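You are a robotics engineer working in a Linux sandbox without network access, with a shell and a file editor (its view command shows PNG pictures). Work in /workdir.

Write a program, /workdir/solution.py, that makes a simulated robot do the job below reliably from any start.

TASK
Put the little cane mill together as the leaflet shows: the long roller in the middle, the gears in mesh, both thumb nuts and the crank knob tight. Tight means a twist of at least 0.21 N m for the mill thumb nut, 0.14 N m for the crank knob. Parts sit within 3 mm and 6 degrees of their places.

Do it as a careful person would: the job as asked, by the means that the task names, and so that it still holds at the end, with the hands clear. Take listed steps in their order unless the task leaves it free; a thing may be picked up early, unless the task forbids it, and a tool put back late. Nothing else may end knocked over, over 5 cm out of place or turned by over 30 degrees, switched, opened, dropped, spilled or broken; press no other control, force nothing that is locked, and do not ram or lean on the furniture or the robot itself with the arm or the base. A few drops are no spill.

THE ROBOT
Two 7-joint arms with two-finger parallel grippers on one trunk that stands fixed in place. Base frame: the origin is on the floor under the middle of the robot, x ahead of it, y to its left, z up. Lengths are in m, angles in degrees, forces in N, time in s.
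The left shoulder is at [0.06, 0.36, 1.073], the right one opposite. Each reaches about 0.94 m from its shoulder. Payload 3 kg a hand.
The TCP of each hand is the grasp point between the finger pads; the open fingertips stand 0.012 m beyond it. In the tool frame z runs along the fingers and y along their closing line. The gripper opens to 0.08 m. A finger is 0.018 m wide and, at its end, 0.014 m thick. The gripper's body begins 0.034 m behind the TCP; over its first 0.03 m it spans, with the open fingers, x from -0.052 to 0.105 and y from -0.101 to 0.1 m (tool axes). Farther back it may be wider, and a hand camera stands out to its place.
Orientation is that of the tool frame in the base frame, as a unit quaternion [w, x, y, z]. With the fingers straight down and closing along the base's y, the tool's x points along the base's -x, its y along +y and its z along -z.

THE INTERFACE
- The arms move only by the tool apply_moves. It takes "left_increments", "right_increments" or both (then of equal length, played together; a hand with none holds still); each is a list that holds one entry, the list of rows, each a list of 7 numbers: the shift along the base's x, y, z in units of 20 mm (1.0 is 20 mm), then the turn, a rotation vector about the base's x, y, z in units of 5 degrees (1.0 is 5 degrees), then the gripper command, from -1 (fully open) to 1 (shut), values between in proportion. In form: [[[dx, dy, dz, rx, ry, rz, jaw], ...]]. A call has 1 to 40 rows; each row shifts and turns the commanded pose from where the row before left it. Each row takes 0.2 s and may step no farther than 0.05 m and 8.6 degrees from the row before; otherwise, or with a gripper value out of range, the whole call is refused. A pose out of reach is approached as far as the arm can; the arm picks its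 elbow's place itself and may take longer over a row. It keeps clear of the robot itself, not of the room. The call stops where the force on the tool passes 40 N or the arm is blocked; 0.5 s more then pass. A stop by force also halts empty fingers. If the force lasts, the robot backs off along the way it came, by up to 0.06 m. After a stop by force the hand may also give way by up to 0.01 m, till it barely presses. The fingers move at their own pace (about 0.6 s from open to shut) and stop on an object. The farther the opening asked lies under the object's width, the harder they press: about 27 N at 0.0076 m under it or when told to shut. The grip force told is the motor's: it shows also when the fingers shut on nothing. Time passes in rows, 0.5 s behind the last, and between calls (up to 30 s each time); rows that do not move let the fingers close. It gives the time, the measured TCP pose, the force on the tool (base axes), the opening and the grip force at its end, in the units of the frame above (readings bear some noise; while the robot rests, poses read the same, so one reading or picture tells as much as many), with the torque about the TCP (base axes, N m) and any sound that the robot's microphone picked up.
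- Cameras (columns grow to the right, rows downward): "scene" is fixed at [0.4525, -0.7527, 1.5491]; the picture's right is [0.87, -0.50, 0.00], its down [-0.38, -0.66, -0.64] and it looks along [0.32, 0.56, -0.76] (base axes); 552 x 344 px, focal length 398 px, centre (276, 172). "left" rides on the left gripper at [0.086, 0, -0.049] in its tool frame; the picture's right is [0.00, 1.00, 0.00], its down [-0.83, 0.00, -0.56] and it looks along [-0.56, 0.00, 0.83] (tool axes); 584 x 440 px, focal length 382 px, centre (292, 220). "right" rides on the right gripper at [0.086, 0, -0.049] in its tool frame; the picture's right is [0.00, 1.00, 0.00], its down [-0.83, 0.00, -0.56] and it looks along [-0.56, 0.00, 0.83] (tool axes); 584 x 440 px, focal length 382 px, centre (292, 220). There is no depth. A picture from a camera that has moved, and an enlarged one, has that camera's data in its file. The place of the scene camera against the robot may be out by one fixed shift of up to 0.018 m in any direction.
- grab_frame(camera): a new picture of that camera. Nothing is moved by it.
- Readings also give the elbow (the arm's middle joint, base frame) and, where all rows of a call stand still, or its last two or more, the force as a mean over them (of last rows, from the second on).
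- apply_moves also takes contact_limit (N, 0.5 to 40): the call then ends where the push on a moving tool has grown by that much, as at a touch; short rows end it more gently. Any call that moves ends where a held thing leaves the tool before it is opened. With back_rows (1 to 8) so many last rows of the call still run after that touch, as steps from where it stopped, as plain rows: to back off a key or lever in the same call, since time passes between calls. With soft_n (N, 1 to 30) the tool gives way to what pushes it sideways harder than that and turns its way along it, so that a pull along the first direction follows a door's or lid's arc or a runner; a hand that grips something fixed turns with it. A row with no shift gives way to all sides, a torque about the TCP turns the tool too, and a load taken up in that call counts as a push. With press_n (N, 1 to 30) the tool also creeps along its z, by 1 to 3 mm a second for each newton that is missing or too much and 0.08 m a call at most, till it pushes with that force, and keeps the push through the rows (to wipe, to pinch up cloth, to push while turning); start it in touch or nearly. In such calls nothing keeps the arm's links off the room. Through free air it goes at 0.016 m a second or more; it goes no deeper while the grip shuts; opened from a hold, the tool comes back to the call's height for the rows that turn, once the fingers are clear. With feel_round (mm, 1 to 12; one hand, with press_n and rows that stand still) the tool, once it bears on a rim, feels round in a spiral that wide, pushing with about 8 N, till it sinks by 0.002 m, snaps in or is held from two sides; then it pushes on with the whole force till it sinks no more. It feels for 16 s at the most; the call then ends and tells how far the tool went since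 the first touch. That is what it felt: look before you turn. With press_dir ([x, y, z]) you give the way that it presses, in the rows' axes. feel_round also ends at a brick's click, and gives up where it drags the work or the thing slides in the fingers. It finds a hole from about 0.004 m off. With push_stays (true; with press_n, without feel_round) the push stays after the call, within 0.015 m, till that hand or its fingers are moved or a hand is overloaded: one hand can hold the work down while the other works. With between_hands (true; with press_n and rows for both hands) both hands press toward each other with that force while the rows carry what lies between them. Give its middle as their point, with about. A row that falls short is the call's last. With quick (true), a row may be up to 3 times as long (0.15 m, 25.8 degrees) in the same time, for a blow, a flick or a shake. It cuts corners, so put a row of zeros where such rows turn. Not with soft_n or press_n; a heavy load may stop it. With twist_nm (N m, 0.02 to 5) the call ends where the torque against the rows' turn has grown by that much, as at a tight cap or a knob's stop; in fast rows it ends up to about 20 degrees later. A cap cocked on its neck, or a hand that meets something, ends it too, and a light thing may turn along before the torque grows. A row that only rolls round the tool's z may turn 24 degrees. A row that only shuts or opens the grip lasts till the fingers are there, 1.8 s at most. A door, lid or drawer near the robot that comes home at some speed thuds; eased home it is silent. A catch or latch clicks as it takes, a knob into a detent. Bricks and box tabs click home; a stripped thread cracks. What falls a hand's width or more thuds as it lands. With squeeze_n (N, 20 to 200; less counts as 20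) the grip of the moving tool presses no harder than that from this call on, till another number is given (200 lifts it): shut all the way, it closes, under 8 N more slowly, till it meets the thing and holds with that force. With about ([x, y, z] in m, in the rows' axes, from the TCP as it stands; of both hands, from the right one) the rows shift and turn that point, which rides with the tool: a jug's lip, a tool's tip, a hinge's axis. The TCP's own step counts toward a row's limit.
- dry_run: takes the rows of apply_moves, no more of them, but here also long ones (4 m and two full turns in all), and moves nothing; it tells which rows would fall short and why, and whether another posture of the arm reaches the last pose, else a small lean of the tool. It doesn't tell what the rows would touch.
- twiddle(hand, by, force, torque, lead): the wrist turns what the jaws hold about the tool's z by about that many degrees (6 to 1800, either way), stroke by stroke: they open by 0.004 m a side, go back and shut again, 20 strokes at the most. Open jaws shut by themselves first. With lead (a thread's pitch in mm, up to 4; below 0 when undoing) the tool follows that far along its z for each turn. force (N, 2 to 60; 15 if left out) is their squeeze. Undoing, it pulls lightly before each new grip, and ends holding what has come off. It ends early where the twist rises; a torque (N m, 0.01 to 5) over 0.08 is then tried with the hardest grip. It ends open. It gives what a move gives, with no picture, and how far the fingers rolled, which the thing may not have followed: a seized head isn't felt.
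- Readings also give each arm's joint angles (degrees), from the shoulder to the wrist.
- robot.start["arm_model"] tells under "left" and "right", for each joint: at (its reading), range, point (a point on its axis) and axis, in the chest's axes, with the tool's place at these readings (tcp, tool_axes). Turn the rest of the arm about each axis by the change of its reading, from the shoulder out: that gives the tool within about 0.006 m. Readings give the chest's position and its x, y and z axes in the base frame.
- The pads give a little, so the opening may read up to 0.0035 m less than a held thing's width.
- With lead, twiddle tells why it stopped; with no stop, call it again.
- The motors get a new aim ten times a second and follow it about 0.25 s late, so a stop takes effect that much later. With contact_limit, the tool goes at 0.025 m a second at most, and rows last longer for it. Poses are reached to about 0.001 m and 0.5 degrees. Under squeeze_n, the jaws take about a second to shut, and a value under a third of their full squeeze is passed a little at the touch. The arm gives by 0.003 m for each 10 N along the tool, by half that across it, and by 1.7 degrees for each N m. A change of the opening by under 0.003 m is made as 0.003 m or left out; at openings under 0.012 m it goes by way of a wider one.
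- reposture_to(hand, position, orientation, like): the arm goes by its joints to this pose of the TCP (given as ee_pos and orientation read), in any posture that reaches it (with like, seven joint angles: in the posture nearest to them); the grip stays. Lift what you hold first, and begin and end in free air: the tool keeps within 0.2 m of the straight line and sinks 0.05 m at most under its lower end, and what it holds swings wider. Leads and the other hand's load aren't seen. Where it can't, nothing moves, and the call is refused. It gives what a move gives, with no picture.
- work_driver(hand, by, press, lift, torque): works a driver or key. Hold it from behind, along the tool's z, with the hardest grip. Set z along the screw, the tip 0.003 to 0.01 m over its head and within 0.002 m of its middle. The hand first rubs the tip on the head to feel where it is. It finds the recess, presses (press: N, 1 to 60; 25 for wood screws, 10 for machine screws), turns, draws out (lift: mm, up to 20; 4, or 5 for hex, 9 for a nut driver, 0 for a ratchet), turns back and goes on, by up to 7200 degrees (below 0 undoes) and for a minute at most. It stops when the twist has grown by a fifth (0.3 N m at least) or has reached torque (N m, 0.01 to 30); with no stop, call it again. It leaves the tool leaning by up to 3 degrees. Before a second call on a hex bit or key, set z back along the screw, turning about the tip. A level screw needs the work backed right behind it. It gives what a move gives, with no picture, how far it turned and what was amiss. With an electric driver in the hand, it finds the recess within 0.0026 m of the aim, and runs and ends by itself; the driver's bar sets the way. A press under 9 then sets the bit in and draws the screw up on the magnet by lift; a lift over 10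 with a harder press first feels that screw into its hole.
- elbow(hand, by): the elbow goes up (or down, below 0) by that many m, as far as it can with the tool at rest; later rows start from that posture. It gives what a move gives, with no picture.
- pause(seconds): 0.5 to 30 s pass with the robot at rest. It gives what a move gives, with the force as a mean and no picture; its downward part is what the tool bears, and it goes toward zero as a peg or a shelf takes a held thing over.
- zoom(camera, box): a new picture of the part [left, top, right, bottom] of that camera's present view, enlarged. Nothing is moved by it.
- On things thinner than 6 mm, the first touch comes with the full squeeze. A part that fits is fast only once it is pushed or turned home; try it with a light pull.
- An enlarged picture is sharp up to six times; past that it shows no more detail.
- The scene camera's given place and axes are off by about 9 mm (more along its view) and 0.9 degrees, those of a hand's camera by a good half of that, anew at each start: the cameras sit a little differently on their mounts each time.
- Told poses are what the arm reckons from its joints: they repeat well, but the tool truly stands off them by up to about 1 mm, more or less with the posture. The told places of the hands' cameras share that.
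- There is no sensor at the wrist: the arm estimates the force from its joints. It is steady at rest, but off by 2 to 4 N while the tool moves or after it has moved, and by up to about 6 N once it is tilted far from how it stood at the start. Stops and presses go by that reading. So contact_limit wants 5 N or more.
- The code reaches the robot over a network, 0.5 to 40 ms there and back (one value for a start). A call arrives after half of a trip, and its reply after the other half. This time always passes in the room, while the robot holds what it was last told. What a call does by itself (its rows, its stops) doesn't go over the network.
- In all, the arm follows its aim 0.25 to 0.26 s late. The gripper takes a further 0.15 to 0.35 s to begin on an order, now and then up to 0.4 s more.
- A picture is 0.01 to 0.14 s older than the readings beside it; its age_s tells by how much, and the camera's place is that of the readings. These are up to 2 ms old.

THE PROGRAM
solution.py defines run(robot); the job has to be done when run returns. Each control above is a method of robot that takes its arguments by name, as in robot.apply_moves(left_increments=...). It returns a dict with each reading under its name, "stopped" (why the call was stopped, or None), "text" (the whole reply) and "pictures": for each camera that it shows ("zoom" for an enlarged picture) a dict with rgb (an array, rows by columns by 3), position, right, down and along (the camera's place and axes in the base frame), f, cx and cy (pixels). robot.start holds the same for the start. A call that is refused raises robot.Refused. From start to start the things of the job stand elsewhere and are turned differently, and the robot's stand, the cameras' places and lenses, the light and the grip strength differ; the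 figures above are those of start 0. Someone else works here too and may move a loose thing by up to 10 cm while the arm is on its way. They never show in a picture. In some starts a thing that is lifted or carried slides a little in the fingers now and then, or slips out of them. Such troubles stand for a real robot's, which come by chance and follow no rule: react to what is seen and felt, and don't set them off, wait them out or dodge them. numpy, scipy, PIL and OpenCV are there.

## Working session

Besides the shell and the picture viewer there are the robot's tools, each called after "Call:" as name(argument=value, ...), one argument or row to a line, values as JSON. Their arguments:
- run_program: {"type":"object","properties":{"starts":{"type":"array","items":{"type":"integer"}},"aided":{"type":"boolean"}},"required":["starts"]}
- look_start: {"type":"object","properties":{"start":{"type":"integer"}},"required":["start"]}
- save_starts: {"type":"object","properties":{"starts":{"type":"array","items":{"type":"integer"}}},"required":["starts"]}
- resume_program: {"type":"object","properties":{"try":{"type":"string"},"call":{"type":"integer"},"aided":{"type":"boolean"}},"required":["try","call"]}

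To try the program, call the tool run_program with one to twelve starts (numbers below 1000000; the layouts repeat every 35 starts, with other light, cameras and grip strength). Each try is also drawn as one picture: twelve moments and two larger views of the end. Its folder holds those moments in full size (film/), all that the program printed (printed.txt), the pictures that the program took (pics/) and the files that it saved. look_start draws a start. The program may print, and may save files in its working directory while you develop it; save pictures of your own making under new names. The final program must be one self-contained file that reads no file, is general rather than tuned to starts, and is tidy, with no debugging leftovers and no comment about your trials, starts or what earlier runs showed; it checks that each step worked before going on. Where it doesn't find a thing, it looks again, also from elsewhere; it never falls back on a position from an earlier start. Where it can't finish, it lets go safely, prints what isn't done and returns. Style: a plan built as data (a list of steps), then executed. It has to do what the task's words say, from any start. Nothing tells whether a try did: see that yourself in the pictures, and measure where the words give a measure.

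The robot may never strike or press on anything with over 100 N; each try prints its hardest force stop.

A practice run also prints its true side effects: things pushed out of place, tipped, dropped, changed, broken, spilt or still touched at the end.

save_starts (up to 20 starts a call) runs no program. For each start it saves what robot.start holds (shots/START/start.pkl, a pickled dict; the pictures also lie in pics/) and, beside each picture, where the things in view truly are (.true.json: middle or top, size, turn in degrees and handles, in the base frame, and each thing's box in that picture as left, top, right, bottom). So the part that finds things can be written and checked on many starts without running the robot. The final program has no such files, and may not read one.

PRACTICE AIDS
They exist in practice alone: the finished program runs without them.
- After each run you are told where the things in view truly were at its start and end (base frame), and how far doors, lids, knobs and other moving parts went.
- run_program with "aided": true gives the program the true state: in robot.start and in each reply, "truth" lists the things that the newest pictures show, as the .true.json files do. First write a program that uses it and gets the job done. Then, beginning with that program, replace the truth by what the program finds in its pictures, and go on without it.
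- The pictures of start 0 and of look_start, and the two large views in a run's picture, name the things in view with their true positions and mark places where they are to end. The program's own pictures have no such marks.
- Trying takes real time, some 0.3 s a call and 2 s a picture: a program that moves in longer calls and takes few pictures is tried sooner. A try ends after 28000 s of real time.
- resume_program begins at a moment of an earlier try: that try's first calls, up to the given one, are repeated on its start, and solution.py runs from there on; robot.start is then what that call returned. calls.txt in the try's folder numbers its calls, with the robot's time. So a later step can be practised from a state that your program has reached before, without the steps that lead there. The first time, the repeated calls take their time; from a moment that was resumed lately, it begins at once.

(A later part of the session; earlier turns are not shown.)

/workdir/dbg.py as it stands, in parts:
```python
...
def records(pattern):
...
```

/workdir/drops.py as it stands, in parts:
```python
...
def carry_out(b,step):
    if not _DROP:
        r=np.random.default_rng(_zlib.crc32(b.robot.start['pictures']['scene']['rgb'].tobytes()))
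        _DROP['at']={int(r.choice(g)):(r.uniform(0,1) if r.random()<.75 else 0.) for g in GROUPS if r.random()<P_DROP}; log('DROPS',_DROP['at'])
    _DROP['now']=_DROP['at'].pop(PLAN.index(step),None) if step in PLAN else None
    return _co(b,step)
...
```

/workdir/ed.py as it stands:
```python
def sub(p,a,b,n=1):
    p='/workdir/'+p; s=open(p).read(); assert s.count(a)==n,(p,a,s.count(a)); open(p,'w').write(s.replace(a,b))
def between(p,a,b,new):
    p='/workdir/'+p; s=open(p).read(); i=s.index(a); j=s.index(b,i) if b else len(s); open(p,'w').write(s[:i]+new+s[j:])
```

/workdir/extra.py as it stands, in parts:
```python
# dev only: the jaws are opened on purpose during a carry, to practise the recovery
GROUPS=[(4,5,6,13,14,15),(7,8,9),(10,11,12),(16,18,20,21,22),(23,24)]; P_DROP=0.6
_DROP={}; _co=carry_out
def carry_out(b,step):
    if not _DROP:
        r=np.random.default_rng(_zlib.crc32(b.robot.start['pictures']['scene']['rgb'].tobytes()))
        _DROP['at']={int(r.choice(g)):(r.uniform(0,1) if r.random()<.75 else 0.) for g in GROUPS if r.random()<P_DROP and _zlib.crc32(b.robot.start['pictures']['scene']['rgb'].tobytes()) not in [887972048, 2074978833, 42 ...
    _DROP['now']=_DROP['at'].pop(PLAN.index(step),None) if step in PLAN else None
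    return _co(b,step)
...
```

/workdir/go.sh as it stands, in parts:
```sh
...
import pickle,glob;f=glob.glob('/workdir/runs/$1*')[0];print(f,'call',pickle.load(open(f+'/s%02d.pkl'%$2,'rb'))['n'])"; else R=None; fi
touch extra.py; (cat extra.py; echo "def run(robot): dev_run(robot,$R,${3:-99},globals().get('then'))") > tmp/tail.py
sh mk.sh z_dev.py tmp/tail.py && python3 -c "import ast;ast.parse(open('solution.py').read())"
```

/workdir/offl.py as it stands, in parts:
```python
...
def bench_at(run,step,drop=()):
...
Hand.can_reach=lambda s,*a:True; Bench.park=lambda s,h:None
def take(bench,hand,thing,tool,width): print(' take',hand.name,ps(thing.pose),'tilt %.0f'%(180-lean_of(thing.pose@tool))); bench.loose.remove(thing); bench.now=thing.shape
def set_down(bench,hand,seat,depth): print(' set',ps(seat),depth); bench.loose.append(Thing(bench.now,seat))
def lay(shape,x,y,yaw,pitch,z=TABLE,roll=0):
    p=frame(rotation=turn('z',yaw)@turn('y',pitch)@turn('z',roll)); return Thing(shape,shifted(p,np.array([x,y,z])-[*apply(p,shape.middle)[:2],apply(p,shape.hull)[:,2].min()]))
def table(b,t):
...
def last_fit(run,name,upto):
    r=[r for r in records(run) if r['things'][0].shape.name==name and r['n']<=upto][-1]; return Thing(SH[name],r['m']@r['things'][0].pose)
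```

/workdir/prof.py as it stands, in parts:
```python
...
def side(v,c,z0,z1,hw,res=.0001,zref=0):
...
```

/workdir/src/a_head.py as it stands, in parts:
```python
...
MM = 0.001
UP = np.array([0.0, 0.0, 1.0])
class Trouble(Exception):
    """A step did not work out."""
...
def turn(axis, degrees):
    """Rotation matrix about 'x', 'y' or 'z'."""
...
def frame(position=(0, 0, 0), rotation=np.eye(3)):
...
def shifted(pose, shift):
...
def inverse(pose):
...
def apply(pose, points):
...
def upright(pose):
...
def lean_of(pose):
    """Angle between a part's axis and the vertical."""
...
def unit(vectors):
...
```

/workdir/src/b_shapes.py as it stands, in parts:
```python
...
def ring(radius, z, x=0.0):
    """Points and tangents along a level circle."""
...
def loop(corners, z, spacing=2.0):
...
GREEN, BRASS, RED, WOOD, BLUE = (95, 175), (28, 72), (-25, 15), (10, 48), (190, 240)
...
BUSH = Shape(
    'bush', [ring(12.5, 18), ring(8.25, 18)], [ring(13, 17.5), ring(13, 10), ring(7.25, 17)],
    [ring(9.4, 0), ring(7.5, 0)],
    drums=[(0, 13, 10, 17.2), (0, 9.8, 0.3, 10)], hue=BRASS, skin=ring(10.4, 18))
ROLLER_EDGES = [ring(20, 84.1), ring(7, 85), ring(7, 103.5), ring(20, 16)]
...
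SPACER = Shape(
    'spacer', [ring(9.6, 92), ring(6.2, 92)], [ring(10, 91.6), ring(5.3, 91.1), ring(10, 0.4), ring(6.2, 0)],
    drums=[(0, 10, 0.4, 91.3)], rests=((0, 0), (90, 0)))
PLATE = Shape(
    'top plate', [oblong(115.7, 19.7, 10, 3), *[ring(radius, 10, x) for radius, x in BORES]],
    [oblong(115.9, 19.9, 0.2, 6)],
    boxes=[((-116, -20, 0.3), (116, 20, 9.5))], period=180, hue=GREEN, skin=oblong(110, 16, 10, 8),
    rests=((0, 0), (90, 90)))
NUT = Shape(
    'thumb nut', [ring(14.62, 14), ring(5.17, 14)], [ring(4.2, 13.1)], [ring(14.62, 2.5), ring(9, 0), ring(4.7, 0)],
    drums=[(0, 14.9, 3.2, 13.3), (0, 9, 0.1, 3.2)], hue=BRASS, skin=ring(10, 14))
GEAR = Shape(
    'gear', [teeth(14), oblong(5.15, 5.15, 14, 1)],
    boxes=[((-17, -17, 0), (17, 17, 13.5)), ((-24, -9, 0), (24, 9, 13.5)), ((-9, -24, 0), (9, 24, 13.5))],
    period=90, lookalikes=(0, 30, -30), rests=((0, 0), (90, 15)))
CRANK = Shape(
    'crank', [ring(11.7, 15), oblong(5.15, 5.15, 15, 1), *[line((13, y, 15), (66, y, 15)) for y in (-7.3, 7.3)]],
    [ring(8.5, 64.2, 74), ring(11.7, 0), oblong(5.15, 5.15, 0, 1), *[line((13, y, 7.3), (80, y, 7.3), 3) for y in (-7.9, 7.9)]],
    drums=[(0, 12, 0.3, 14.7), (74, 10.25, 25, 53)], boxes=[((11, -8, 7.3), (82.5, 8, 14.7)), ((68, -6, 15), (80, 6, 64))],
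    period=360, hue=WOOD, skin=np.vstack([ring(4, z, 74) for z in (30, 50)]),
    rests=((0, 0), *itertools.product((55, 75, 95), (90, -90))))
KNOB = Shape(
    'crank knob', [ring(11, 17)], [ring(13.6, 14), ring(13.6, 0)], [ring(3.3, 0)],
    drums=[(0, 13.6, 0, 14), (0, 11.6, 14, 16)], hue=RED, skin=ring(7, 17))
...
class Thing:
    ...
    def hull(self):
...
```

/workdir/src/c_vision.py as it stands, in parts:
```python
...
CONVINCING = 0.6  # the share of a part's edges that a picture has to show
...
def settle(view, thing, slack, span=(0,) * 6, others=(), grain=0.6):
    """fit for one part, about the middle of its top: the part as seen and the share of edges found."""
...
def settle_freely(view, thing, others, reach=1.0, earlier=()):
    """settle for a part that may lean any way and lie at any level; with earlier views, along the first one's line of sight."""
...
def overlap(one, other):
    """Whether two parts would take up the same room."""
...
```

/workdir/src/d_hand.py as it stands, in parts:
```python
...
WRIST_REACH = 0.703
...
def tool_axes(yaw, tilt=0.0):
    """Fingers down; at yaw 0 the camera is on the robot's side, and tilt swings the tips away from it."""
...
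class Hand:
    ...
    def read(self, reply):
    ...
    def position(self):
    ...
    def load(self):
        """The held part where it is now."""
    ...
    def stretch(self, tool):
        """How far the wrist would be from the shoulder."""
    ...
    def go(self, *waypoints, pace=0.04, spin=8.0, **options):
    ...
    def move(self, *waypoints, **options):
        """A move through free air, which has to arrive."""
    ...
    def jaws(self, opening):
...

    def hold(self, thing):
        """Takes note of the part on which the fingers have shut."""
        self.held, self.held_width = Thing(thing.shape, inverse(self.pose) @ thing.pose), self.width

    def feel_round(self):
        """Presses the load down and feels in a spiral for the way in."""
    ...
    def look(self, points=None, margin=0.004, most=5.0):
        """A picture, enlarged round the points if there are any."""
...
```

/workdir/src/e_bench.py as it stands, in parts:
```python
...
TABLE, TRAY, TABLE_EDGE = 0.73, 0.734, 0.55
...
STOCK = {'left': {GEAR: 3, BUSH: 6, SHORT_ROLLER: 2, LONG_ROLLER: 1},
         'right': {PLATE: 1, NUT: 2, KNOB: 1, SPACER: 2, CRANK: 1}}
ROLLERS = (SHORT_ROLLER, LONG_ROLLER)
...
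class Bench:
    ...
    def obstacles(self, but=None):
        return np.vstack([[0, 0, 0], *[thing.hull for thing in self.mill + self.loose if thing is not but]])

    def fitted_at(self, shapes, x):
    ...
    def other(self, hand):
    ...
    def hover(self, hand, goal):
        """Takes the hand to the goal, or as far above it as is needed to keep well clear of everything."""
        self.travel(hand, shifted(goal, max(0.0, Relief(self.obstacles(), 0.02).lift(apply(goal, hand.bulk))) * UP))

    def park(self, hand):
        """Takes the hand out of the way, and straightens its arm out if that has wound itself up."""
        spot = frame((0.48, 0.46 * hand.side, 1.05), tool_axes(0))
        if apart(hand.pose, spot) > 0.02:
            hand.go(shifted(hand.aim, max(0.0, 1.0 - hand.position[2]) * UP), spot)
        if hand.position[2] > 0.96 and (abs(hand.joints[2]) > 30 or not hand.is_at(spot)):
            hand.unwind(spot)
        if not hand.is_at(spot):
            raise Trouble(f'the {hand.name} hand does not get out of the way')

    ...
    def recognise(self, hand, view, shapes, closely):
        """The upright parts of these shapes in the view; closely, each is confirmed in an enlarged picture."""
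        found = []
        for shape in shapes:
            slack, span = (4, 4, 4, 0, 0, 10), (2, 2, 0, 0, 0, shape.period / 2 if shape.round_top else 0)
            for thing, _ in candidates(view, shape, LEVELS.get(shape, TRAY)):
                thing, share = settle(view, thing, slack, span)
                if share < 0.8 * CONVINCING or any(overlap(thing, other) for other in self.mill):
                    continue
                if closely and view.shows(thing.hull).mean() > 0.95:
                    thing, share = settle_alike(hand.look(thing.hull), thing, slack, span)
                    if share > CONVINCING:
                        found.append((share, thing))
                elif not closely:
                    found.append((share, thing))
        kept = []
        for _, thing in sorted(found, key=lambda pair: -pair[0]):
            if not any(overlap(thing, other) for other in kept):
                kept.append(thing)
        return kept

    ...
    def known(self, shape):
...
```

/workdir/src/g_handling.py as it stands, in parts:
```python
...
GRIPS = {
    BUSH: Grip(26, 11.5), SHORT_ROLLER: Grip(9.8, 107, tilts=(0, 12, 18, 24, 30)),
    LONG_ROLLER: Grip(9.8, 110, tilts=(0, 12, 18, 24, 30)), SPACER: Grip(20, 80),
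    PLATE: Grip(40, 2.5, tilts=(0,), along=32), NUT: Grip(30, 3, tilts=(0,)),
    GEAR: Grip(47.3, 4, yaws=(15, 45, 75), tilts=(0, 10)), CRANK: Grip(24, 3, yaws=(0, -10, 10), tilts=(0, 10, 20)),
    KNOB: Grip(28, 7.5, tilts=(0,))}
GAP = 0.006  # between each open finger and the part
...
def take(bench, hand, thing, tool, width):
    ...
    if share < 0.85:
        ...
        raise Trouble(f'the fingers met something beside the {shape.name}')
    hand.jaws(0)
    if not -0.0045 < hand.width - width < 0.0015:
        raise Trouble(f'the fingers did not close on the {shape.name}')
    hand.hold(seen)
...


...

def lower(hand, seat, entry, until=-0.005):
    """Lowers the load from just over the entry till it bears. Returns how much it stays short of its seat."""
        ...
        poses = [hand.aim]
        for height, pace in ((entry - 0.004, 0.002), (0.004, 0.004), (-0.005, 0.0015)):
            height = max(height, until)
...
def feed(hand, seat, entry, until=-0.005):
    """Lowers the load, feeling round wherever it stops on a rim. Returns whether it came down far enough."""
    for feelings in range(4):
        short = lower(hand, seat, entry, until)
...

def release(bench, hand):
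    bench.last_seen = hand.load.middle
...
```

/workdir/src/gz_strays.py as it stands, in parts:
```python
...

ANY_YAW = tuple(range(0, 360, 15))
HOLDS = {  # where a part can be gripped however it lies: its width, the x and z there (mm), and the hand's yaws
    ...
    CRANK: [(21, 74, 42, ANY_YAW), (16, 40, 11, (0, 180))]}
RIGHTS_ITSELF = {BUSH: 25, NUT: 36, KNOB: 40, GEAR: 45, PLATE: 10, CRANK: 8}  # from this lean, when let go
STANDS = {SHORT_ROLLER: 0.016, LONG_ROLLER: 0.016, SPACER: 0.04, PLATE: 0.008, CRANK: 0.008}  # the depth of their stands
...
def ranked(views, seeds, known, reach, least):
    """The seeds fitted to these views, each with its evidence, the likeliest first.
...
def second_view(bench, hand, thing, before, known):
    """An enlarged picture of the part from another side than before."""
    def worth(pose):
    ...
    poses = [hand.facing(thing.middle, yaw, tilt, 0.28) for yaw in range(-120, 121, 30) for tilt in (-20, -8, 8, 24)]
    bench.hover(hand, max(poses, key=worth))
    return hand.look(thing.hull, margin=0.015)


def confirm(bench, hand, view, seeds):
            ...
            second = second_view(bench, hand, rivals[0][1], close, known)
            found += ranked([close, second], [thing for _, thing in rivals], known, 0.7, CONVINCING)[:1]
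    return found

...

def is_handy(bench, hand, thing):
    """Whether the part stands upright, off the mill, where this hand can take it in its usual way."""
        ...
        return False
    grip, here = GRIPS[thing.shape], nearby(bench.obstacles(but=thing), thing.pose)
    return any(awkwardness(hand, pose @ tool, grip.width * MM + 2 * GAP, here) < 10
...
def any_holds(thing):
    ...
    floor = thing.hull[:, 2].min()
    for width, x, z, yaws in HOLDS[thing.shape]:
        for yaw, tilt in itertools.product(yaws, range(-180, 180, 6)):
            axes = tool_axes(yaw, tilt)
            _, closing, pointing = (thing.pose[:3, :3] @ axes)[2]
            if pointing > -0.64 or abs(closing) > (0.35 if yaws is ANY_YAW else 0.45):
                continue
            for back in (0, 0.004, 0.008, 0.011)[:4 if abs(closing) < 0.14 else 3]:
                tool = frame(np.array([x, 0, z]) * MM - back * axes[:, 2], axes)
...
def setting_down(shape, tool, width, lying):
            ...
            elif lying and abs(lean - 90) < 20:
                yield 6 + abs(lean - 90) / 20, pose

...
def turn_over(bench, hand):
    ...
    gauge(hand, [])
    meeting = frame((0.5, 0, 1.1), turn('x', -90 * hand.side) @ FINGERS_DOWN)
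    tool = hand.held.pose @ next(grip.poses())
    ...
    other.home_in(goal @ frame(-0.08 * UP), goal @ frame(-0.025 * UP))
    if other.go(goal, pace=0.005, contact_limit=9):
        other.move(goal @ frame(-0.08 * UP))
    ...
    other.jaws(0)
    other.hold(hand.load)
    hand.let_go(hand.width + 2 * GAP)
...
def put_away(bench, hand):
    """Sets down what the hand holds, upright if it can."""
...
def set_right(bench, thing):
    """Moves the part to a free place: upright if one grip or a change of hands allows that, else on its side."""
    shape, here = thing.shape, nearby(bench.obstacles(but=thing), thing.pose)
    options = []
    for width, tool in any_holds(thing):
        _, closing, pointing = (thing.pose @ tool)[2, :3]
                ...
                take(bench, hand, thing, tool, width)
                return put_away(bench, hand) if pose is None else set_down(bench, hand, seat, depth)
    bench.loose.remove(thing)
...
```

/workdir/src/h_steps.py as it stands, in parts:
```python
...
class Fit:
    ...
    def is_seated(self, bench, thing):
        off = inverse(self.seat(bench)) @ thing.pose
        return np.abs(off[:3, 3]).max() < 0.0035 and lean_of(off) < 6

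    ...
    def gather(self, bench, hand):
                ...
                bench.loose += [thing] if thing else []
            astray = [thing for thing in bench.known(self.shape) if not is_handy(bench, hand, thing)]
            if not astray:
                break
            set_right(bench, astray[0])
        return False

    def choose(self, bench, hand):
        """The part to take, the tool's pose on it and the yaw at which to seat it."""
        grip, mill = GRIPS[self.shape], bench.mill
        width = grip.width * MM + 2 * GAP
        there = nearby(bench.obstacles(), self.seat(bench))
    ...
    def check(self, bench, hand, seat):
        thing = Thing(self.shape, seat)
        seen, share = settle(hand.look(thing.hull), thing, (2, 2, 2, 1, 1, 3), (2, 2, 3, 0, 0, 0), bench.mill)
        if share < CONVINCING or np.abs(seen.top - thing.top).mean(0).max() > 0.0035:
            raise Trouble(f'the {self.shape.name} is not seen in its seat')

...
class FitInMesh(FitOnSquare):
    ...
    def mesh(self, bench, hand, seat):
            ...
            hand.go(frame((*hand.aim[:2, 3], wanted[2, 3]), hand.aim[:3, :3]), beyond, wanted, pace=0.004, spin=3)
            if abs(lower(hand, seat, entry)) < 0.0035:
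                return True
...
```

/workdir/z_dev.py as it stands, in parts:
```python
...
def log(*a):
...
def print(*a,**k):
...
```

```bash
cd /workdir && python3 - <<'E'
from ed import *
p='src/gz_strays.py'
between(p,"ANY_YAW = tuple","RIGHTS_ITSELF =",'''ROUND = [turn('z', yaw) for yaw in range(0, 360, 15)]
TEETH, SIDES, FACES = ROUND[1::2], ROUND[::12], [turn('x', 90), turn('x', -90)]
HOLDS = {  # where a part can be gripped however it lies: its width, the x and z there (mm), and the hand's turns
    BUSH: [(26, 0, 11, ROUND), (26, 0, 14, ROUND), (18, 0, 9, FACES)],
    NUT: [(30, 0, 5, ROUND), (30, 0, 9, ROUND), (14, 0, 7, FACES)],
    KNOB: [(28, 0, 8, ROUND), (17, 0, 8.5, FACES)],
    GEAR: [(47.3, 0, 7, TEETH), (14, 0, 7, FACES)],
    SPACER: [(20, 0, z, ROUND) for z in (16, 46, 76)],
    **{roller: [(40, 0, z, ROUND) for z in (30, 52, 75)] for roller in ROLLERS},
    PLATE: [(width, x, 5, ways) for x in (-20, 20) for width, ways in ((40, SIDES), (10, FACES))],
    CRANK: [(21, 74, 42, ROUND), (16, 40, 11, SIDES), (7.4, 40, 11, FACES), (15, 0, 7.5, FACES)]}
''')
sub(p,"""    for width, x, z, yaws in HOLDS[thing.shape]:
        for yaw, tilt in itertools.product(yaws, range(-180, 180, 6)):
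            axes = tool_axes(yaw, tilt)
""","""    for width, x, z, ways in HOLDS[thing.shape]:
        for way, tilt in itertools.product(ways, range(-180, 180, 6)):
            axes = way @ tool_axes(0, tilt)
""")
sub(p,"abs(closing) > (0.35 if yaws is ANY_YAW else 0.45)","abs(closing) > 0.45")
sub(p,"yield 6 + abs(lean - 90) / 20, pose","yield 4 + abs(lean - 90) / 20 + abs(tilt) / 90 + 100 * apply(pose, shape.middle)[2], pose")
sub(p,'''    """An enlarged picture of the part from another side than before."""''','''    """An enlarged picture of the part from another side than before, or None if the hand gets to no such place."""''')
sub(p,"""    bench.hover(hand, max(poses, key=worth))
    return hand.look(thing.hull, margin=0.015)
""","""    best = max(poses, key=worth)
    if not worth(best):
        return None
    bench.hover(hand, best)
    return hand.look(thing.hull, margin=0.015)
""")
sub(p,"""            found += ranked([close, second], [thing for _, thing in rivals], known, 0.7, CONVINCING)[:1]
""","""            found += ranked([close, second], [thing for _, thing in rivals], known, 0.7, CONVINCING)[:1] if second else []
""")
between(p,"def is_handy(","    grip, here = GRIPS",'''def is_on_mill(bench, thing):
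    return bool((np.abs(apply(inverse(bench.base), thing.middle)[:2]) < (0.12, 0.055)).all())


def is_handy(bench, hand, thing):
    """Whether the part stands upright, off the mill, where this hand can take it in its usual way."""
    if lean_of(thing.pose) > 9 or thing.hull[:, 2].min() > TRAY + 0.02 or is_on_mill(bench, thing):
        return False
''')
sub(p,'''    """Moves the part to a free place: upright if one grip or a change of hands allows that, else on its side."""''',
'''    """Moves the part to a free place: upright if one grip or a change of hands allows that, else on its side.

    Returns False if no hand gets at it.
    """''')
s=open(p).read(); i=s.index("                return put_away(bench, hand) if pose is None")
open(p,'w').write(s[:i]+'''                if pose is None:
                    put_away(bench, hand)
                else:
                    set_down(bench, hand, seat, depth)
                return True
    return False


''')
p='src/h_steps.py'
between(p,"            astray = [thing for thing in bench.known","    def choose(",'''            astray = [thing for thing in bench.known(self.shape) if not is_handy(bench, hand, thing)]
            if not any(set_right(bench, thing) for thing in astray):
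                break
        for thing in astray:
            if thing in bench.loose and (is_on_mill(bench, thing) or astray == bench.known(self.shape)):
                bench.forget(thing)
                raise Trouble(f'the {self.shape.name} lies where no hand can set it right')
        return False

''')
sub(p,"lean_of(off) < 6","lean_of(off) < 9")
between(p,"        seen, share = settle(hand.look(thing.hull), thing, (2, 2, 2, 1, 1, 3)","            raise Trouble(f'the {self.shape.name} is not seen",'''        view, top = hand.look(thing.hull), self.shape.height * UP
        seen, share = settle(view, thing, (2, 2, 2, 1, 1, 3), (2, 2, 3, 0, 0, 0), bench.mill)
        if share < CONVINCING:
            seen, share = settle_freely(view, seen, bench.mill, 0.6)
        if share < CONVINCING or lean_of(seen.pose) > 9 or np.abs(apply(seen.pose, top) - apply(seat, top)).max() > 0.0035:
''')
sub(p,"if abs(lower(hand, seat, entry)) < 0.0035:","if abs(lower(hand, seat, entry)) < 0.0045:")
p='src/g_handling.py'
sub(p,"""    bench.loose.remove(thing)
    bench.last_seen = thing.middle
""","""    bench.forget(thing)
""")
sub(p,"until=-0.005","until=-0.006",2)
sub(p,"(-0.005, 0.0015)","(-0.006, 0.0015)")
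between(p,"    for feelings in range(4):","def release(",'''    enough = until + 0.003 if until > 0 else np.clip(0.35 * entry, 0.003, 0.0055)
    for feelings in range(4):
        short = lower(hand, seat, entry, until)
        if short < enough or feelings == 3:
            break
        height = hand.position[2]
        hand.feel_round()
        if hand.position[2] > height - 0.001:
            return False
    return -0.0045 < short < enough


''')
p='src/e_bench.py'
sub(p,"""        return np.vstack([[0, 0, 0], *[thing.hull for thing in self.mill + self.loose if thing is not but]])
""","""        \"\"\"Points all over the mill, the loose parts and the trays' rims.\"\"\"
        rims = [loop(list(outline / MM), TRAY / MM + 6, 6)[:, :3] for outline in self.trays.values()]
        return np.vstack([[0, 0, 0], *rims, *[thing.hull for thing in self.mill + self.loose if thing is not but]])

    def forget(self, thing):
        \"\"\"Strikes the part off the loose ones; a search for it will begin where it was.\"\"\"
        self.loose.remove(thing)
        self.last_seen = thing.middle
""")
sub(p,'''        """Takes the hand to the goal, or as far above it as is needed to keep well clear of everything."""
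''','''        """Takes the hand as near to the goal as it gets with ease, and well clear of everything."""
        while hand.stretch(goal) > WRIST_REACH - 0.006:
            goal = shifted(goal, 0.01 * unit(hand.shoulder - goal[:3, 3]))
''')
sub(p,"abs(hand.joints[2]) > 30","abs(hand.joints[2]) > 45")
sub(p,"""                if share < 0.8 * CONVINCING or any(overlap(thing, other) for other in self.mill):
""","""                if share < 0.8 * CONVINCING or cv2.pointPolygonTest(self.trays[hand.name], thing.pose[:2, 3], True) < -0.07:
""")
sub(p,'''"""The upright parts of these shapes in the view; closely''','''"""The upright parts of these shapes at the hand's tray; closely''')
p='src/b_shapes.py'
sub(p,"hue=BRASS, skin=ring(10.4, 18))","hue=BRASS, skin=ring(10.4, 18),\n    rests=((0, 0), (70, 0), (90, 0), (180, 0)))")
E
sed -i 's/bench.loose.remove(thing); bench.now/bench.forget(thing); bench.now/' offl.py
cat > t.py <<'E'
exec(open('offl.py').read())
def loop_(b,t,hn):
    for k in range(4):
        t0=time.time(); r=set_right(b,t); print('  ',r,'%.0fs'%(time.time()-t0))
        if not r: break
        t=b.loose[-1]
        if lean_of(t.pose)<45:
            t.pose=upright(t.pose); print('   handy',is_handy(b,b.hands[hn],t))
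            if is_handy(b,b.hands[hn],t): break
b=bench_at('051_start23',5); b.loose=[t for t in b.loose if not (t.shape is BUSH and abs(t.pose[0,3]-.7736)<.003 and t.pose[1,3]<.1)]
t=last_fit('051_start23','bush',236); b.loose.append(t); table(b,t); loop_(b,t,'left')
b=bench_at('051_start26',23,['crank']); t=last_fit('051_start26','crank',1030); b.loose.append(t); table(b,t); loop_(b,t,'right')
for run in sorted(glob.glob('runs/051_*')):
    b=bench_at(run[5:],4); print(run[-2:],[t.shape.name for t in b.loose if not is_handy(b,b.hands['left' if t.shape in STOCK['left'] else 'right'],t)],end=' ')
E
python3 t.py; cat src/c_vision.py | sed -n '/^def settle(/,$p'
```

```text
bush [773.3 69.1 741.7 y-70.5 l70.2] 74 {(6, 6): 21.8, (6, 5): 21.2, (6, 1): 21.2, (12, 6): 21.1, (12, 5): 21.1, (12, 1): 21.3, (18, 6): 21.5, (18, 5): 21.1, (18, 1): 21.5, (24, 1): 21.4, (24, 5): 21.0, (30, 1): 21.4, (30, 5): 21.0, (36, 1): 21.3, (36, 5): 21.0, (42, 1): 21.3, (42, 6): 21.0, (42, 0): 21.3}
   False 0s
crank [870.5 -101.1 726.0 y151.9 l82.3] 66 {(6, 6): 22.1, (6, 5): 21.8, (12, 6): 21.4, (12, 5): 21.5, (18, 6): 21.1, (18, 1): 22.3, (18, 5): 21.0, (24, 6): 21.3, (24, 1): 23.5, (24, 5): 23.3, (30, 6): 21.4, (30, 5): 21.4, (36, 6): 21.4}
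   False 0s
16 [] 20 [] 21 [] 22 [] 23 [] 24 ['crank'] 25 [] 26 [] 27 [] 28 [] 29 [] 30 [] def settle(view, thing, slack, span=(0,) * 6, others=(), grain=0.6):
    """fit for one part, about the middle of its top: the part as seen and the share of edges found."""
    pivot = thing.pose @ frame(thing.shape.height * UP)
    motion, share = fit(view, [thing], pivot, slack, span, others, grain)
    return Thing(thing.shape, motion @ thing.pose), share


def settle_alike(view, thing, slack, span=(0,) * 6, others=()):
    """settle for a part that may have been taken for one of its lookalikes."""
    return max((settle(view, Thing(thing.shape, thing.pose @ flat(0, 0, 0, yaw)), slack, span, others)
                for yaw in thing.shape.lookalikes), key=lambda pair: pair[1])


def settle_turned(view, thing, slack, others, spacing):
    """settle for a part whose turn about its axis is not known."""
    seeds = [Thing(thing.shape, thing.pose @ flat(0, 0, 0, yaw)) for yaw in np.arange(0, thing.shape.period, spacing)]
    return max((settle(view, seed, slack, (1.5, 1.5, 0, 0, 0, spacing / 2), others, 0.4) for seed in seeds),
               key=lambda pair: pair[1])


def candidates(view, shape, level, most=8, cell=0.8 * MM):
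    """Poses at which the picture, seen from above, resembles the top of a part standing at that level."""
    z = level + shape.height
    corners = view.size * np.array([(i, j) for i in np.linspace(0, 1, 9) for j in np.linspace(0, 1, 9)])
    ground = view.on_level(corners, z)
    ground = ground[view.shows(ground, -1) & (np.linalg.norm(ground - view.eye, axis=1) < 2.6 * (view.eye[2] - z))]
    if len(ground) < 4:
        return []
    cell = max(cell, shape.radius / 60)
    low, high = ground[:, :2].min(0), ground[:, :2].max(0)
    xs, ys = np.meshgrid(np.arange(low[0], high[0], cell), np.arange(low[1], high[1], cell))
    points = np.dstack([xs, ys, 0 * xs + z])
    vectors = edge_field(sample(view.tone, view.project(points), cv2.BORDER_REPLICATE), 1.1)
    vectors *= view.shows(points)[..., None]
    half = int(shape.radius / cell) + 2
    yaws = [0.0] if shape.round_top else np.arange(0, shape.period, np.degrees(2.2 * cell / shape.radius))
    best, best_yaw = np.full(xs.shape, -1.0, np.float32), np.zeros(xs.shape)
    for yaw in yaws:
        edges = carried(flat(0, 0, 0, yaw), shape.top)
        stencil = np.zeros((2 * half + 1, 2 * half + 1, 2), np.float32)
        column, row = np.round(edges[:, :2] / cell + half).astype(int).T
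        np.add.at(stencil, (row, column), doubled(edges[:, 3:5]) / len(edges))
        score = sum(cv2.filter2D(vectors[..., k], -1, stencil[..., k], borderType=cv2.BORDER_CONSTANT) for k in (0, 1))
        best_yaw[score > best] = yaw
        best = np.maximum(best, score)
    found = []
    for _ in range(4 * most):
        spot = np.unravel_index(best.argmax(), best.shape)
        if best[spot] < 0.2 or len(found) == most:
            break
        thing = Thing(shape, flat(xs[spot], ys[spot], level, best_yaw[spot]))
        if view.coloured(thing):
            found.append((thing, float(best[spot])))
        best[np.hypot(xs - xs[spot], ys - ys[spot]) < 0.012] = -1
    return found


def stances(shape):
    """For each way in which the part can lie, its poses at all yaws, with its middle over the origin."""
    for pitch, roll in shape.rests:
        pose = frame(rotation=turn('y', pitch) @ turn('z', roll))
        hull = apply(pose, shape.hull)
        pose = shifted(pose, -np.array([*apply(pose, shape.middle)[:2], hull[:, 2].min()]))
        period = 360 if pitch % 180 else shape.period or 1
        spacing = np.degrees(0.0035 / np.ptp(hull[:, :2], axis=0).max() * 2)
        yield [flat(0, 0, 0, yaw) @ pose for yaw in np.arange(0, period, spacing)]


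def strays(view, shape, spots, known, tile):
    """Poses near these spots, lying any way, at which edges that no known thing explains resemble the part."""
    unexplained = np.ones(view.rgb.shape[:2], np.uint8)
    for pixel in view.project(view.visible(known)[:, :3]).astype(int) if known else ():
        cv2.circle(unexplained, pixel.tolist(), 2, 0, -1)
    vectors = edge_field(view.tone, 1.5, unexplained)
    steps = np.arange(-tile / 2, tile / 2, 0.002)
    shifts = np.array(list(itertools.product(steps, steps, [0])))
    if shape.hue:
        tinted = cv2.erode(has_hue(view.rgb, shape.hue, 0.15).astype(np.uint8), np.ones((5, 5)))
        reach = 1 + 2 * np.linalg.norm(shape.skin[:, :3] - shape.middle, axis=1).min() / tile
        spots = [spot for spot in spots if sample(tinted, view.project(spot + reach * shifts)[None]).any()]
    found = []
    for poses, spot in itertools.product(list(stances(shape)), spots):
        slides = view.project(spot + shifts) - view.project(spot)
        best = (0.0, None)
        for pose in poses:
            pose = shifted(pose, spot)
            eye = apply(inverse(pose), view.eye)
            edges = shape.outline(eye)
            edges = edges[::1 + len(edges) // 130]
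            pixels, tangents = view.trace(carried(pose, edges[~shape.hides(edges[:, :3], eye)]))
            stencil = doubled(tangents) - doubled(tangents).mean(0)
            scores = np.einsum('ijk,jk->i', sample(vectors, pixels + slides[:, None]), stencil) / len(pixels)
            best = max(best, (scores.max(), Thing(shape, shifted(pose, shifts[scores.argmax()]))), key=first)
        if best[0] > 0.08 and view.coloured(best[1]):
            found.append(best)
    return [thing for _, thing in sorted(found, key=first, reverse=True)]


def settle_freely(view, thing, others, reach=1.0, earlier=()):
    """settle for a part that may lean any way and lie at any level; with earlier views, along the first one's line of sight."""
    share = 0.0
    for scale in (reach, 0.3 * reach):
        pivot = (*earlier, view)[0].facing(thing.middle)
        angle = min(25.0, np.degrees(0.008 / np.linalg.norm(np.ptp(thing.shape.hull, axis=0)) * 2))
        span = scale * np.array([2.5, 2.5, 18, angle, angle, angle / 2])
        motion, share = fit(view, [thing], pivot, (3, 3, 8, 8, 8, 8), span, others, 0.7 * scale + 0.2, earlier)
        thing = Thing(thing.shape, motion @ thing.pose)
    return thing, share


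def separation(one, other):
    return float(np.linalg.norm(one.middle - other.middle))


def overlap(one, other):
    """Whether two parts would take up the same room."""
    return cKDTree(one.hull).query(other.hull, distance_upper_bound=0.004)[0].min() < 0.004 and \
        apart(one.pose, other.pose) < 0.8 * max(one.shape.radius, other.shape.radius) + 0.004


def adjust_mount(views, things, steady):
    """The camera's mount and the parts' poses that suit all these pictures best, and the misfit in px.

    The first views, steady in number, differ by the last joint alone; for the others the arm may stand a little off.
    """
    sightings = []
    for (number, view), (index, thing) in itertools.product(enumerate(views), enumerate(things)):
        if view.shows(thing.top).mean() > 0.6:
            seen, share = settle(view, thing, (6, 6, 4, 1, 1, 2), (11, 11, 0, 0, 0, 0))
            if share > CONVINCING:
                edges = view.visible([seen])[::2]
                pixels, normals, offsets, strengths = view.crossings(edges, 2)
                offset, weight = pick_crossings(offsets, strengths, np.zeros(len(edges)), 1.0)
                sightings.append((number, index, apply(inverse(seen.pose), edges[:, :3]),
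                                  pixels + offset[:, None] * normals, normals * np.sqrt(weight)[:, None]))
    wobbles = np.outer([0.1 if n < steady else 1 for n in range(len(views))], in_si((0.5,) * 3 + (0.15,) * 3))

    def unpack(values):
        mount, arm, parts = np.split(values, [6, 6 + wobbles.size])
        mount = nudges(np.eye(4), mount * in_si((5, 5, 6, 0.5, 0.5, 0.5)))[0]
        for view, wobble in zip(views, nudges(np.eye(4), arm.reshape(-1, 6) * wobbles)):
            view.pose = view.told @ wobble @ mount
        return mount, [Thing(t.shape, t.pose @ flat(*own[:3] * 0.01, own[3] * 3))
                       for t, own in zip(things, parts.reshape(-1, 4))]

    def misfit(values):
        moved = unpack(values)[1]
        errors = [((views[number].project(apply(moved[index].pose, points)) - pixels) * normals).sum(1)
                  for number, index, points, pixels, normals in sightings]
        return np.concatenate([values, *[error / (1 + error ** 2) ** 0.25 for error in errors]])

    values = least_squares(misfit, np.zeros(6 + wobbles.size + 4 * len(things)), ftol=1e-4).x
    return *unpack(values), float(np.median(np.abs(misfit(values))))
```

```bash
cd /workdir && python3 - <<'E'
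from ed import *
p='src/gz_strays.py'
sub(p,"[:4 if abs(closing) < 0.14 else 3]","[:3 if ways is ROUND and abs(closing) > 0.14 else 4]")
sub('offl.py',"""r=[r for r in records(run) if r['things'][0].shape.name==name and r['n']<=upto][-1];""","""r=max([r for r in records(run) if r['things'][0].shape.name==name and r['n']==upto and r['slack'][3]==8],key=lambda r:r['share']);""")
E
python3 t.py
```

```text
bush [773.3 69.0 741.7 y-62.2 l70.0] 98 {(6, 6): 21.6, (6, 5): 21.2, (6, 1): 21.3, (12, 6): 21.0, (12, 5): 21.1, (12, 1): 21.3, (18, 6): 21.3, (18, 5): 0.1, (18, 1): 21.3, (24, 1): 21.2, (24, 5): 21.0, (30, 1): 21.2, (30, 5): 21.0, (36, 1): 21.2, (36, 5): 21.0, (42, 1): 21.2, (42, 0): 21.2, (42, 6): 21.0}
 take left [773.3 69.0 741.7 y-62.2 l70.0] tilt 20
 set [713.7 247.3 747.0 y0.0 l90.0] 0.0
   True 2s
 take left [713.7 247.3 747.0 y0.0 l90.0] tilt 42
 set [770.9 70.9 737.2 y-30.0 l21.0] 0.0
   True 1s
   handy True
crank [868.8 -103.7 752.6 y151.1 l89.2] 69 {(0, 5): 22.3, (6, 6): 22.1, (6, 5): 21.9, (12, 5): 21.7, (12, 6): 21.7, (18, 6): 21.4, (18, 5): 21.4, (24, 1): 23.6, (24, 6): 21.7, (24, 5): 21.2, (30, 6): 21.0, (30, 5): 21.4, (36, 6): 21.3, (42, 6): 21.1, (48, 6): 26.3}
   False 0s
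16 [] 20 [] 21 [] 22 [] 23 [] 24 ['crank'] 25 [] 26 [] 27 [] 28 [] 29 [] 30 [] 
```

```bash
cd /workdir && cat tl.sh; for s in 16 20 21 22 25 27 28 29; do echo "== $s $(grep 'grip w' runs/051_start$s/log.txt | tail -1 | grep -o 'F [0-9]*')"; sh tl.sh 051_start$s | cut -c1-330; done
```

```text
# compact view of tightening steps
awk '/STEP (17|19|25) /{f=1;printf "\n%s: ",$4;next} /STEP/{f=0} f' runs/$1/log.txt | python3 -c "
import sys,re
for l in sys.stdin.read().split('\n'):
    m=re.match(r'(\d\d): ',l)
    if m: print('\n'+m.group(0),end='')
    if 'fit locate' in l: print('z'+l.split('[')[-1].split()[2],end=' ')
    elif '! twiddle' in l: print('W%.0f%s'%(float(re.search(r\"'by': ([-\d.]+)\",l).group(1)),'!' if 'twist' in l.split('}')[1][:76] else ''),re.findall(r'rolled[^\d]*(\d+)',l)[:1],end=' ')
    elif 'stroke' in l: print(re.search(r'T (\S+)',l).group(1).replace('0.','.'),end=' ')
    elif 'turned crank' in l: print('c'+l.split(' y')[1].split()[0],end=' ')
    elif 'TROUBLE' in l: print('XXX',end=' ')
"; echo
== 16 F 29

17: z856.7 W900 ['535'] z854.9 W900 ['900'] z851.8 W795! ['706'] z849.4 .24 .22 .29 .26 .26 .17 -.14 .31 .36 .26 .17 .17 .02 .23 .37 .27 .30 .07 
19: z856.8 W900 ['821'] z854.2 W900 ['640'] z851.6 W755! ['689'] z849.1 .32 .32 .40 .25 .17 .13 .04 -.01 .31 .38 .24 .16 .22 .04 .25 .32 .21 .16 
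25: z893.3 W900 ['390'] z892.3 W900 ['900'] z889.6 W900 ['900'] z887.0 W400 ['400'] z886.3 W400! ['136'] c-38.4 z886.7 .13 .07 c125.1 z886.9 .22 .16 .32 .34 .39 .19 .21 .06 .32 .45 .53 .26 
== 20 F 40

17: z858.5 W900 ['700'] z855.7 W900 ['397'] z854.6 W900 ['640'] z852.3 W900 ['338'] z851.3 W655! ['83'] z851.0 .03 .20 .08 .20 .30 .31 .64 .61 .32 .15 .17 .07 
19: z858.2 W900 ['676'] z856.0 W900 ['900'] z852.5 W900! ['552'] z850.6 .30 .16 .06 .25 .31 .60 .72 .41 .24 .07 .16 .18 
25: z895.2 W900 ['811'] z892.5 W900 ['900'] z889.9 W900 ['900'] z888.1 W752! ['122'] c-26.0 z888.2 .08 .18 c123.9 z888.2 .17 .38 .41 .37 .43 .37 .35 .17 .42 .53 .54 .56 
== 21 F 27

17: z857.2 W900 ['640'] z855.0 W900 ['509'] z853.2 W900 ['568'] z851.3 W658! ['421'] z849.9 .16 .43 .24 .14 .18 .06 .03 .24 .40 .32 .15 .13 .11 .19 .26 .24 .34 .04 
19: z857.6 W900 ['609'] z855.6 W900 ['548'] z853.9 W900 ['748'] z851.1 W603! ['256'] z850.0 .13 .33 .35 .19 .17 .17 .04 .28 .22 .26 .16 .10 .05 .13 .34 .31 .24 .16 
25: z893.9 W900 ['900'] z891.6 W900 ['900'] z889.3 W900 ['900'] z887.4 W491! ['42'] c13.4 z887.4 .12 .08 c126.2 z887.2 .21 .40 .38 .30 .40 .18 .04 .25 .45 .28 .29 .18 
== 22 F 36

17: z857.1 W900 ['871'] z854.2 W900 ['900'] z851.0 W572! ['372'] z849.8 .19 .34 .37 .28 .29 .19 .05 .21 .55 .33 .24 .18 
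19: z858.2 W900! ['86'] z856.7 W900 ['700'] z854.8 W900 ['341'] z853.6 W900 ['881'] z849.9 W400! ['113'] z849.7 .26 .24 .44 .58 .43 .30 .30 .17 .06 .35 .39 .30 
25: z892.4 W900 ['900'] z891.1 W900 ['840'] z888.0 W714 ['714'] z887.1 W400! ['284'] c-65.4 z887.2 .01 .13 c123.9 z887.0 .19 .33 .39 .47 .45 .43 .34 .20 .48 .60 .39 .42 
== 25 F 36

17: z857.2 W900 ['350'] z856.3 W900 ['422'] z854.5 W900 ['350'] z853.4 W900 ['710'] z851.0 W586! ['303'] z849.8 .17 .18 .20 .43 .25 .61 .46 .29 .24 .31 -.04 .31 
19: z857.5 W900 ['397'] z856.3 W900 ['595'] z853.8 W900 ['700'] z852.0 W868 ['399'] z850.2 W400! ['71'] z850.0 .14 .29 .29 .40 .32 .29 .22 .08 .05 .19 .50 .32 
25: z893.4 W900 ['631'] z891.2 W900 ['900'] z888.9 W900 ['529'] z888.0 W737 ['592'] z887.0 W400! ['64'] c24.2 z888.0 -.01 .10 c124.4 z886.8 .21 .41 .46 .55 .24 .28 .23 .27 .45 .24 .40 .41 
== 27 F 31

17: z857.3 W900 ['831'] z854.5 W900 ['410'] z853.4 W900 ['650'] z851.0 W580! ['260'] z850.1 .30 .21 .17 .19 .10 -.02 .29 .15 .18 .10 .05 -.03 .27 .40 .21 .16 .14 -.08 .19 .50 .22 .18 .17 .08 
19: z857.7 W900 ['536'] z855.6 W900 ['681'] z853.3 W900 ['500'] z851.6 W752! ['443'] z849.9 .19 .10 -.03 .20 .34 .31 .32 .18 .17 .10 -.04 .26 .39 .20 .20 .10 -.03 .19 
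25: z893.7 W900 ['760'] z891.5 W900 ['580'] z890.3 W900 ['881'] z887.8 W636! ['510'] c23.6 z887.0 .05 .02 c136.2 z887.2 .28 .01 .12 .35 .46 .34 .25 .16 .18 .31 .30 .27 
== 28 F 22

17: z857.6 W900 ['520'] z855.8 W900 ['460'] z854.3 W900 ['595'] z852.1 W887 ['461'] z850.5 W423! ['113'] z850.2 .14 .28 .20 .18 .28 .12 .08 -.09 .28 .22 .21 .14 .08 .00 .25 .23 .20 .17 .09 .06 .17 .20 .16 .11 
19: z857.8 W900 ['582'] z855.9 W900 ['449'] z854.3 W900 ['639'] z852.2 W900 ['347'] z850.8 W508! ['122'] z850.3 -.03 .15 .13 .19 .28 .22 .13 .15 .07 .02 .10 .23 .19 .13 .12 .01 -.05 .28 .19 .21 .11 -.03 -.06 .19 .23 .17 .04 .05 -.06 .24 
25: z894.2 W900 ['900'] z891.8 W900 ['761'] z889.4 W900 ['881'] z887.5 W526! ['165'] c15.4 z887.4 .08 .11 c131.9 z887.4 .11 .27 .28 .30 .28 .13 .08 .18 .16 .29 .17 .13 
== 29 F 32

17: z857.1 W900 ['356'] z856.0 W900 ['479'] z853.9 W900 ['479'] z852.4 W900 ['780'] z849.5 W400! ['78'] z849.4 .05 .14 .08 .19 .27 .34 .42 .24 .23 .19 .12 -.03 .27 .31 .39 .16 .08 .07 .20 .41 .29 .15 .18 .08 
19: z856.6 W900 ['579'] z854.9 W900 ['900'] z851.4 W704 ['396'] z850.0 W400! ['258'] z849.5 .14 .24 .32 .30 .21 .08 .02 .14 .48 .27 .18 .12 
25: z892.8 W900 ['900'] z890.5 W900 ['900'] z887.8 W648 ['648'] z886.1 W400! ['283'] c-51.4 z886.7 .05 .21 c122.1 z886.5 .19 .24 .42 .46 .38 .24 .11 .25 .33 .24 .25 .20 
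```

```bash
cd /workdir && python3 - <<'E'
from ed import *
p='src/gz_strays.py'
sub(p,"frame((0.5, 0, 1.1)","frame((0.62, 0, 1.1)")
between(p,"    if other.go(goal, pace=0.005, contact_limit=9):","    other.hold(",'''    if other.go(goal, pace=0.005, contact_limit=9) or not other.closes_on(grip.width * MM):
        other.jaws(grip.width * MM + 2 * GAP)
        other.move(goal @ frame(-0.08 * UP))
        bench.park(other)
        raise Trouble(f'the hands do not meet at the {shape.name}')
''')
sub('src/d_hand.py',"    def hold(self, thing):",'''    def closes_on(self, width):
        """Shuts the fingers. Returns whether they met something of this width."""
        self.jaws(0)
        return -0.0045 < self.width - width < 0.0015

    def hold(self, thing):''')
sub('src/g_handling.py',"""    hand.jaws(0)
    if not -0.0045 < hand.width - width < 0.0015:
""","""    if not hand.closes_on(width):
""")
sub('src/e_bench.py',"frame((0.48, 0.46 * hand.side, 1.05)","frame((0.64 if hand.held else 0.48, 0.4 * hand.side if hand.held else 0.46 * hand.side, 1.05)")
sub('src/e_bench.py',"spot = frame((0.64 if hand.held else 0.48, 0.4 * hand.side if hand.held else 0.46 * hand.side, 1.05)","spot = frame((0.64 if hand.held else 0.48, 0.46 * hand.side, 1.05)")
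import pickle,zlib
c=[zlib.crc32(pickle.load(open(f'runs/051_start{s}/start.pkl','rb'))['pictures']['scene']['rgb'].tobytes()) for s in (23,24)]
s=open('drops.py').read().replace("if r.random()<P_DROP}","if r.random()<P_DROP and _zlib.crc32(b.robot.start['pictures']['scene']['rgb'].tobytes()) not in %s}"%c).replace("r.uniform(0,1) if r.random()<.75 else 0.","r.uniform(0.1,.85)").replace("P_DROP=0.6","P_DROP=0.45")
open('extra.py','w').write(s)
E
cat > ov.sh <<'E'
# overview of a run's logs
for d in runs/$1_*; do echo "== ${d#*start}"; grep -E "TROUBLE|FAILED|END|found|DROP |short of|set down|Error" $d/log.txt | sed -E 's/fit the //; s/ mm, [0-9]+ mm up//; s/ real [0-9]+//; s/ from \[[^]]*\] to (\[[^]]*\]).*/ \1/; s/slipped out of the fingers/slipped/; s/\.[0-9]\b//g' | cut -c1-${3:-120} | awk '{$2="";print}' | head -${2:-24} | tr '\n' ';'; echo; done
E
sh go.sh
```

```text
(no output)
```

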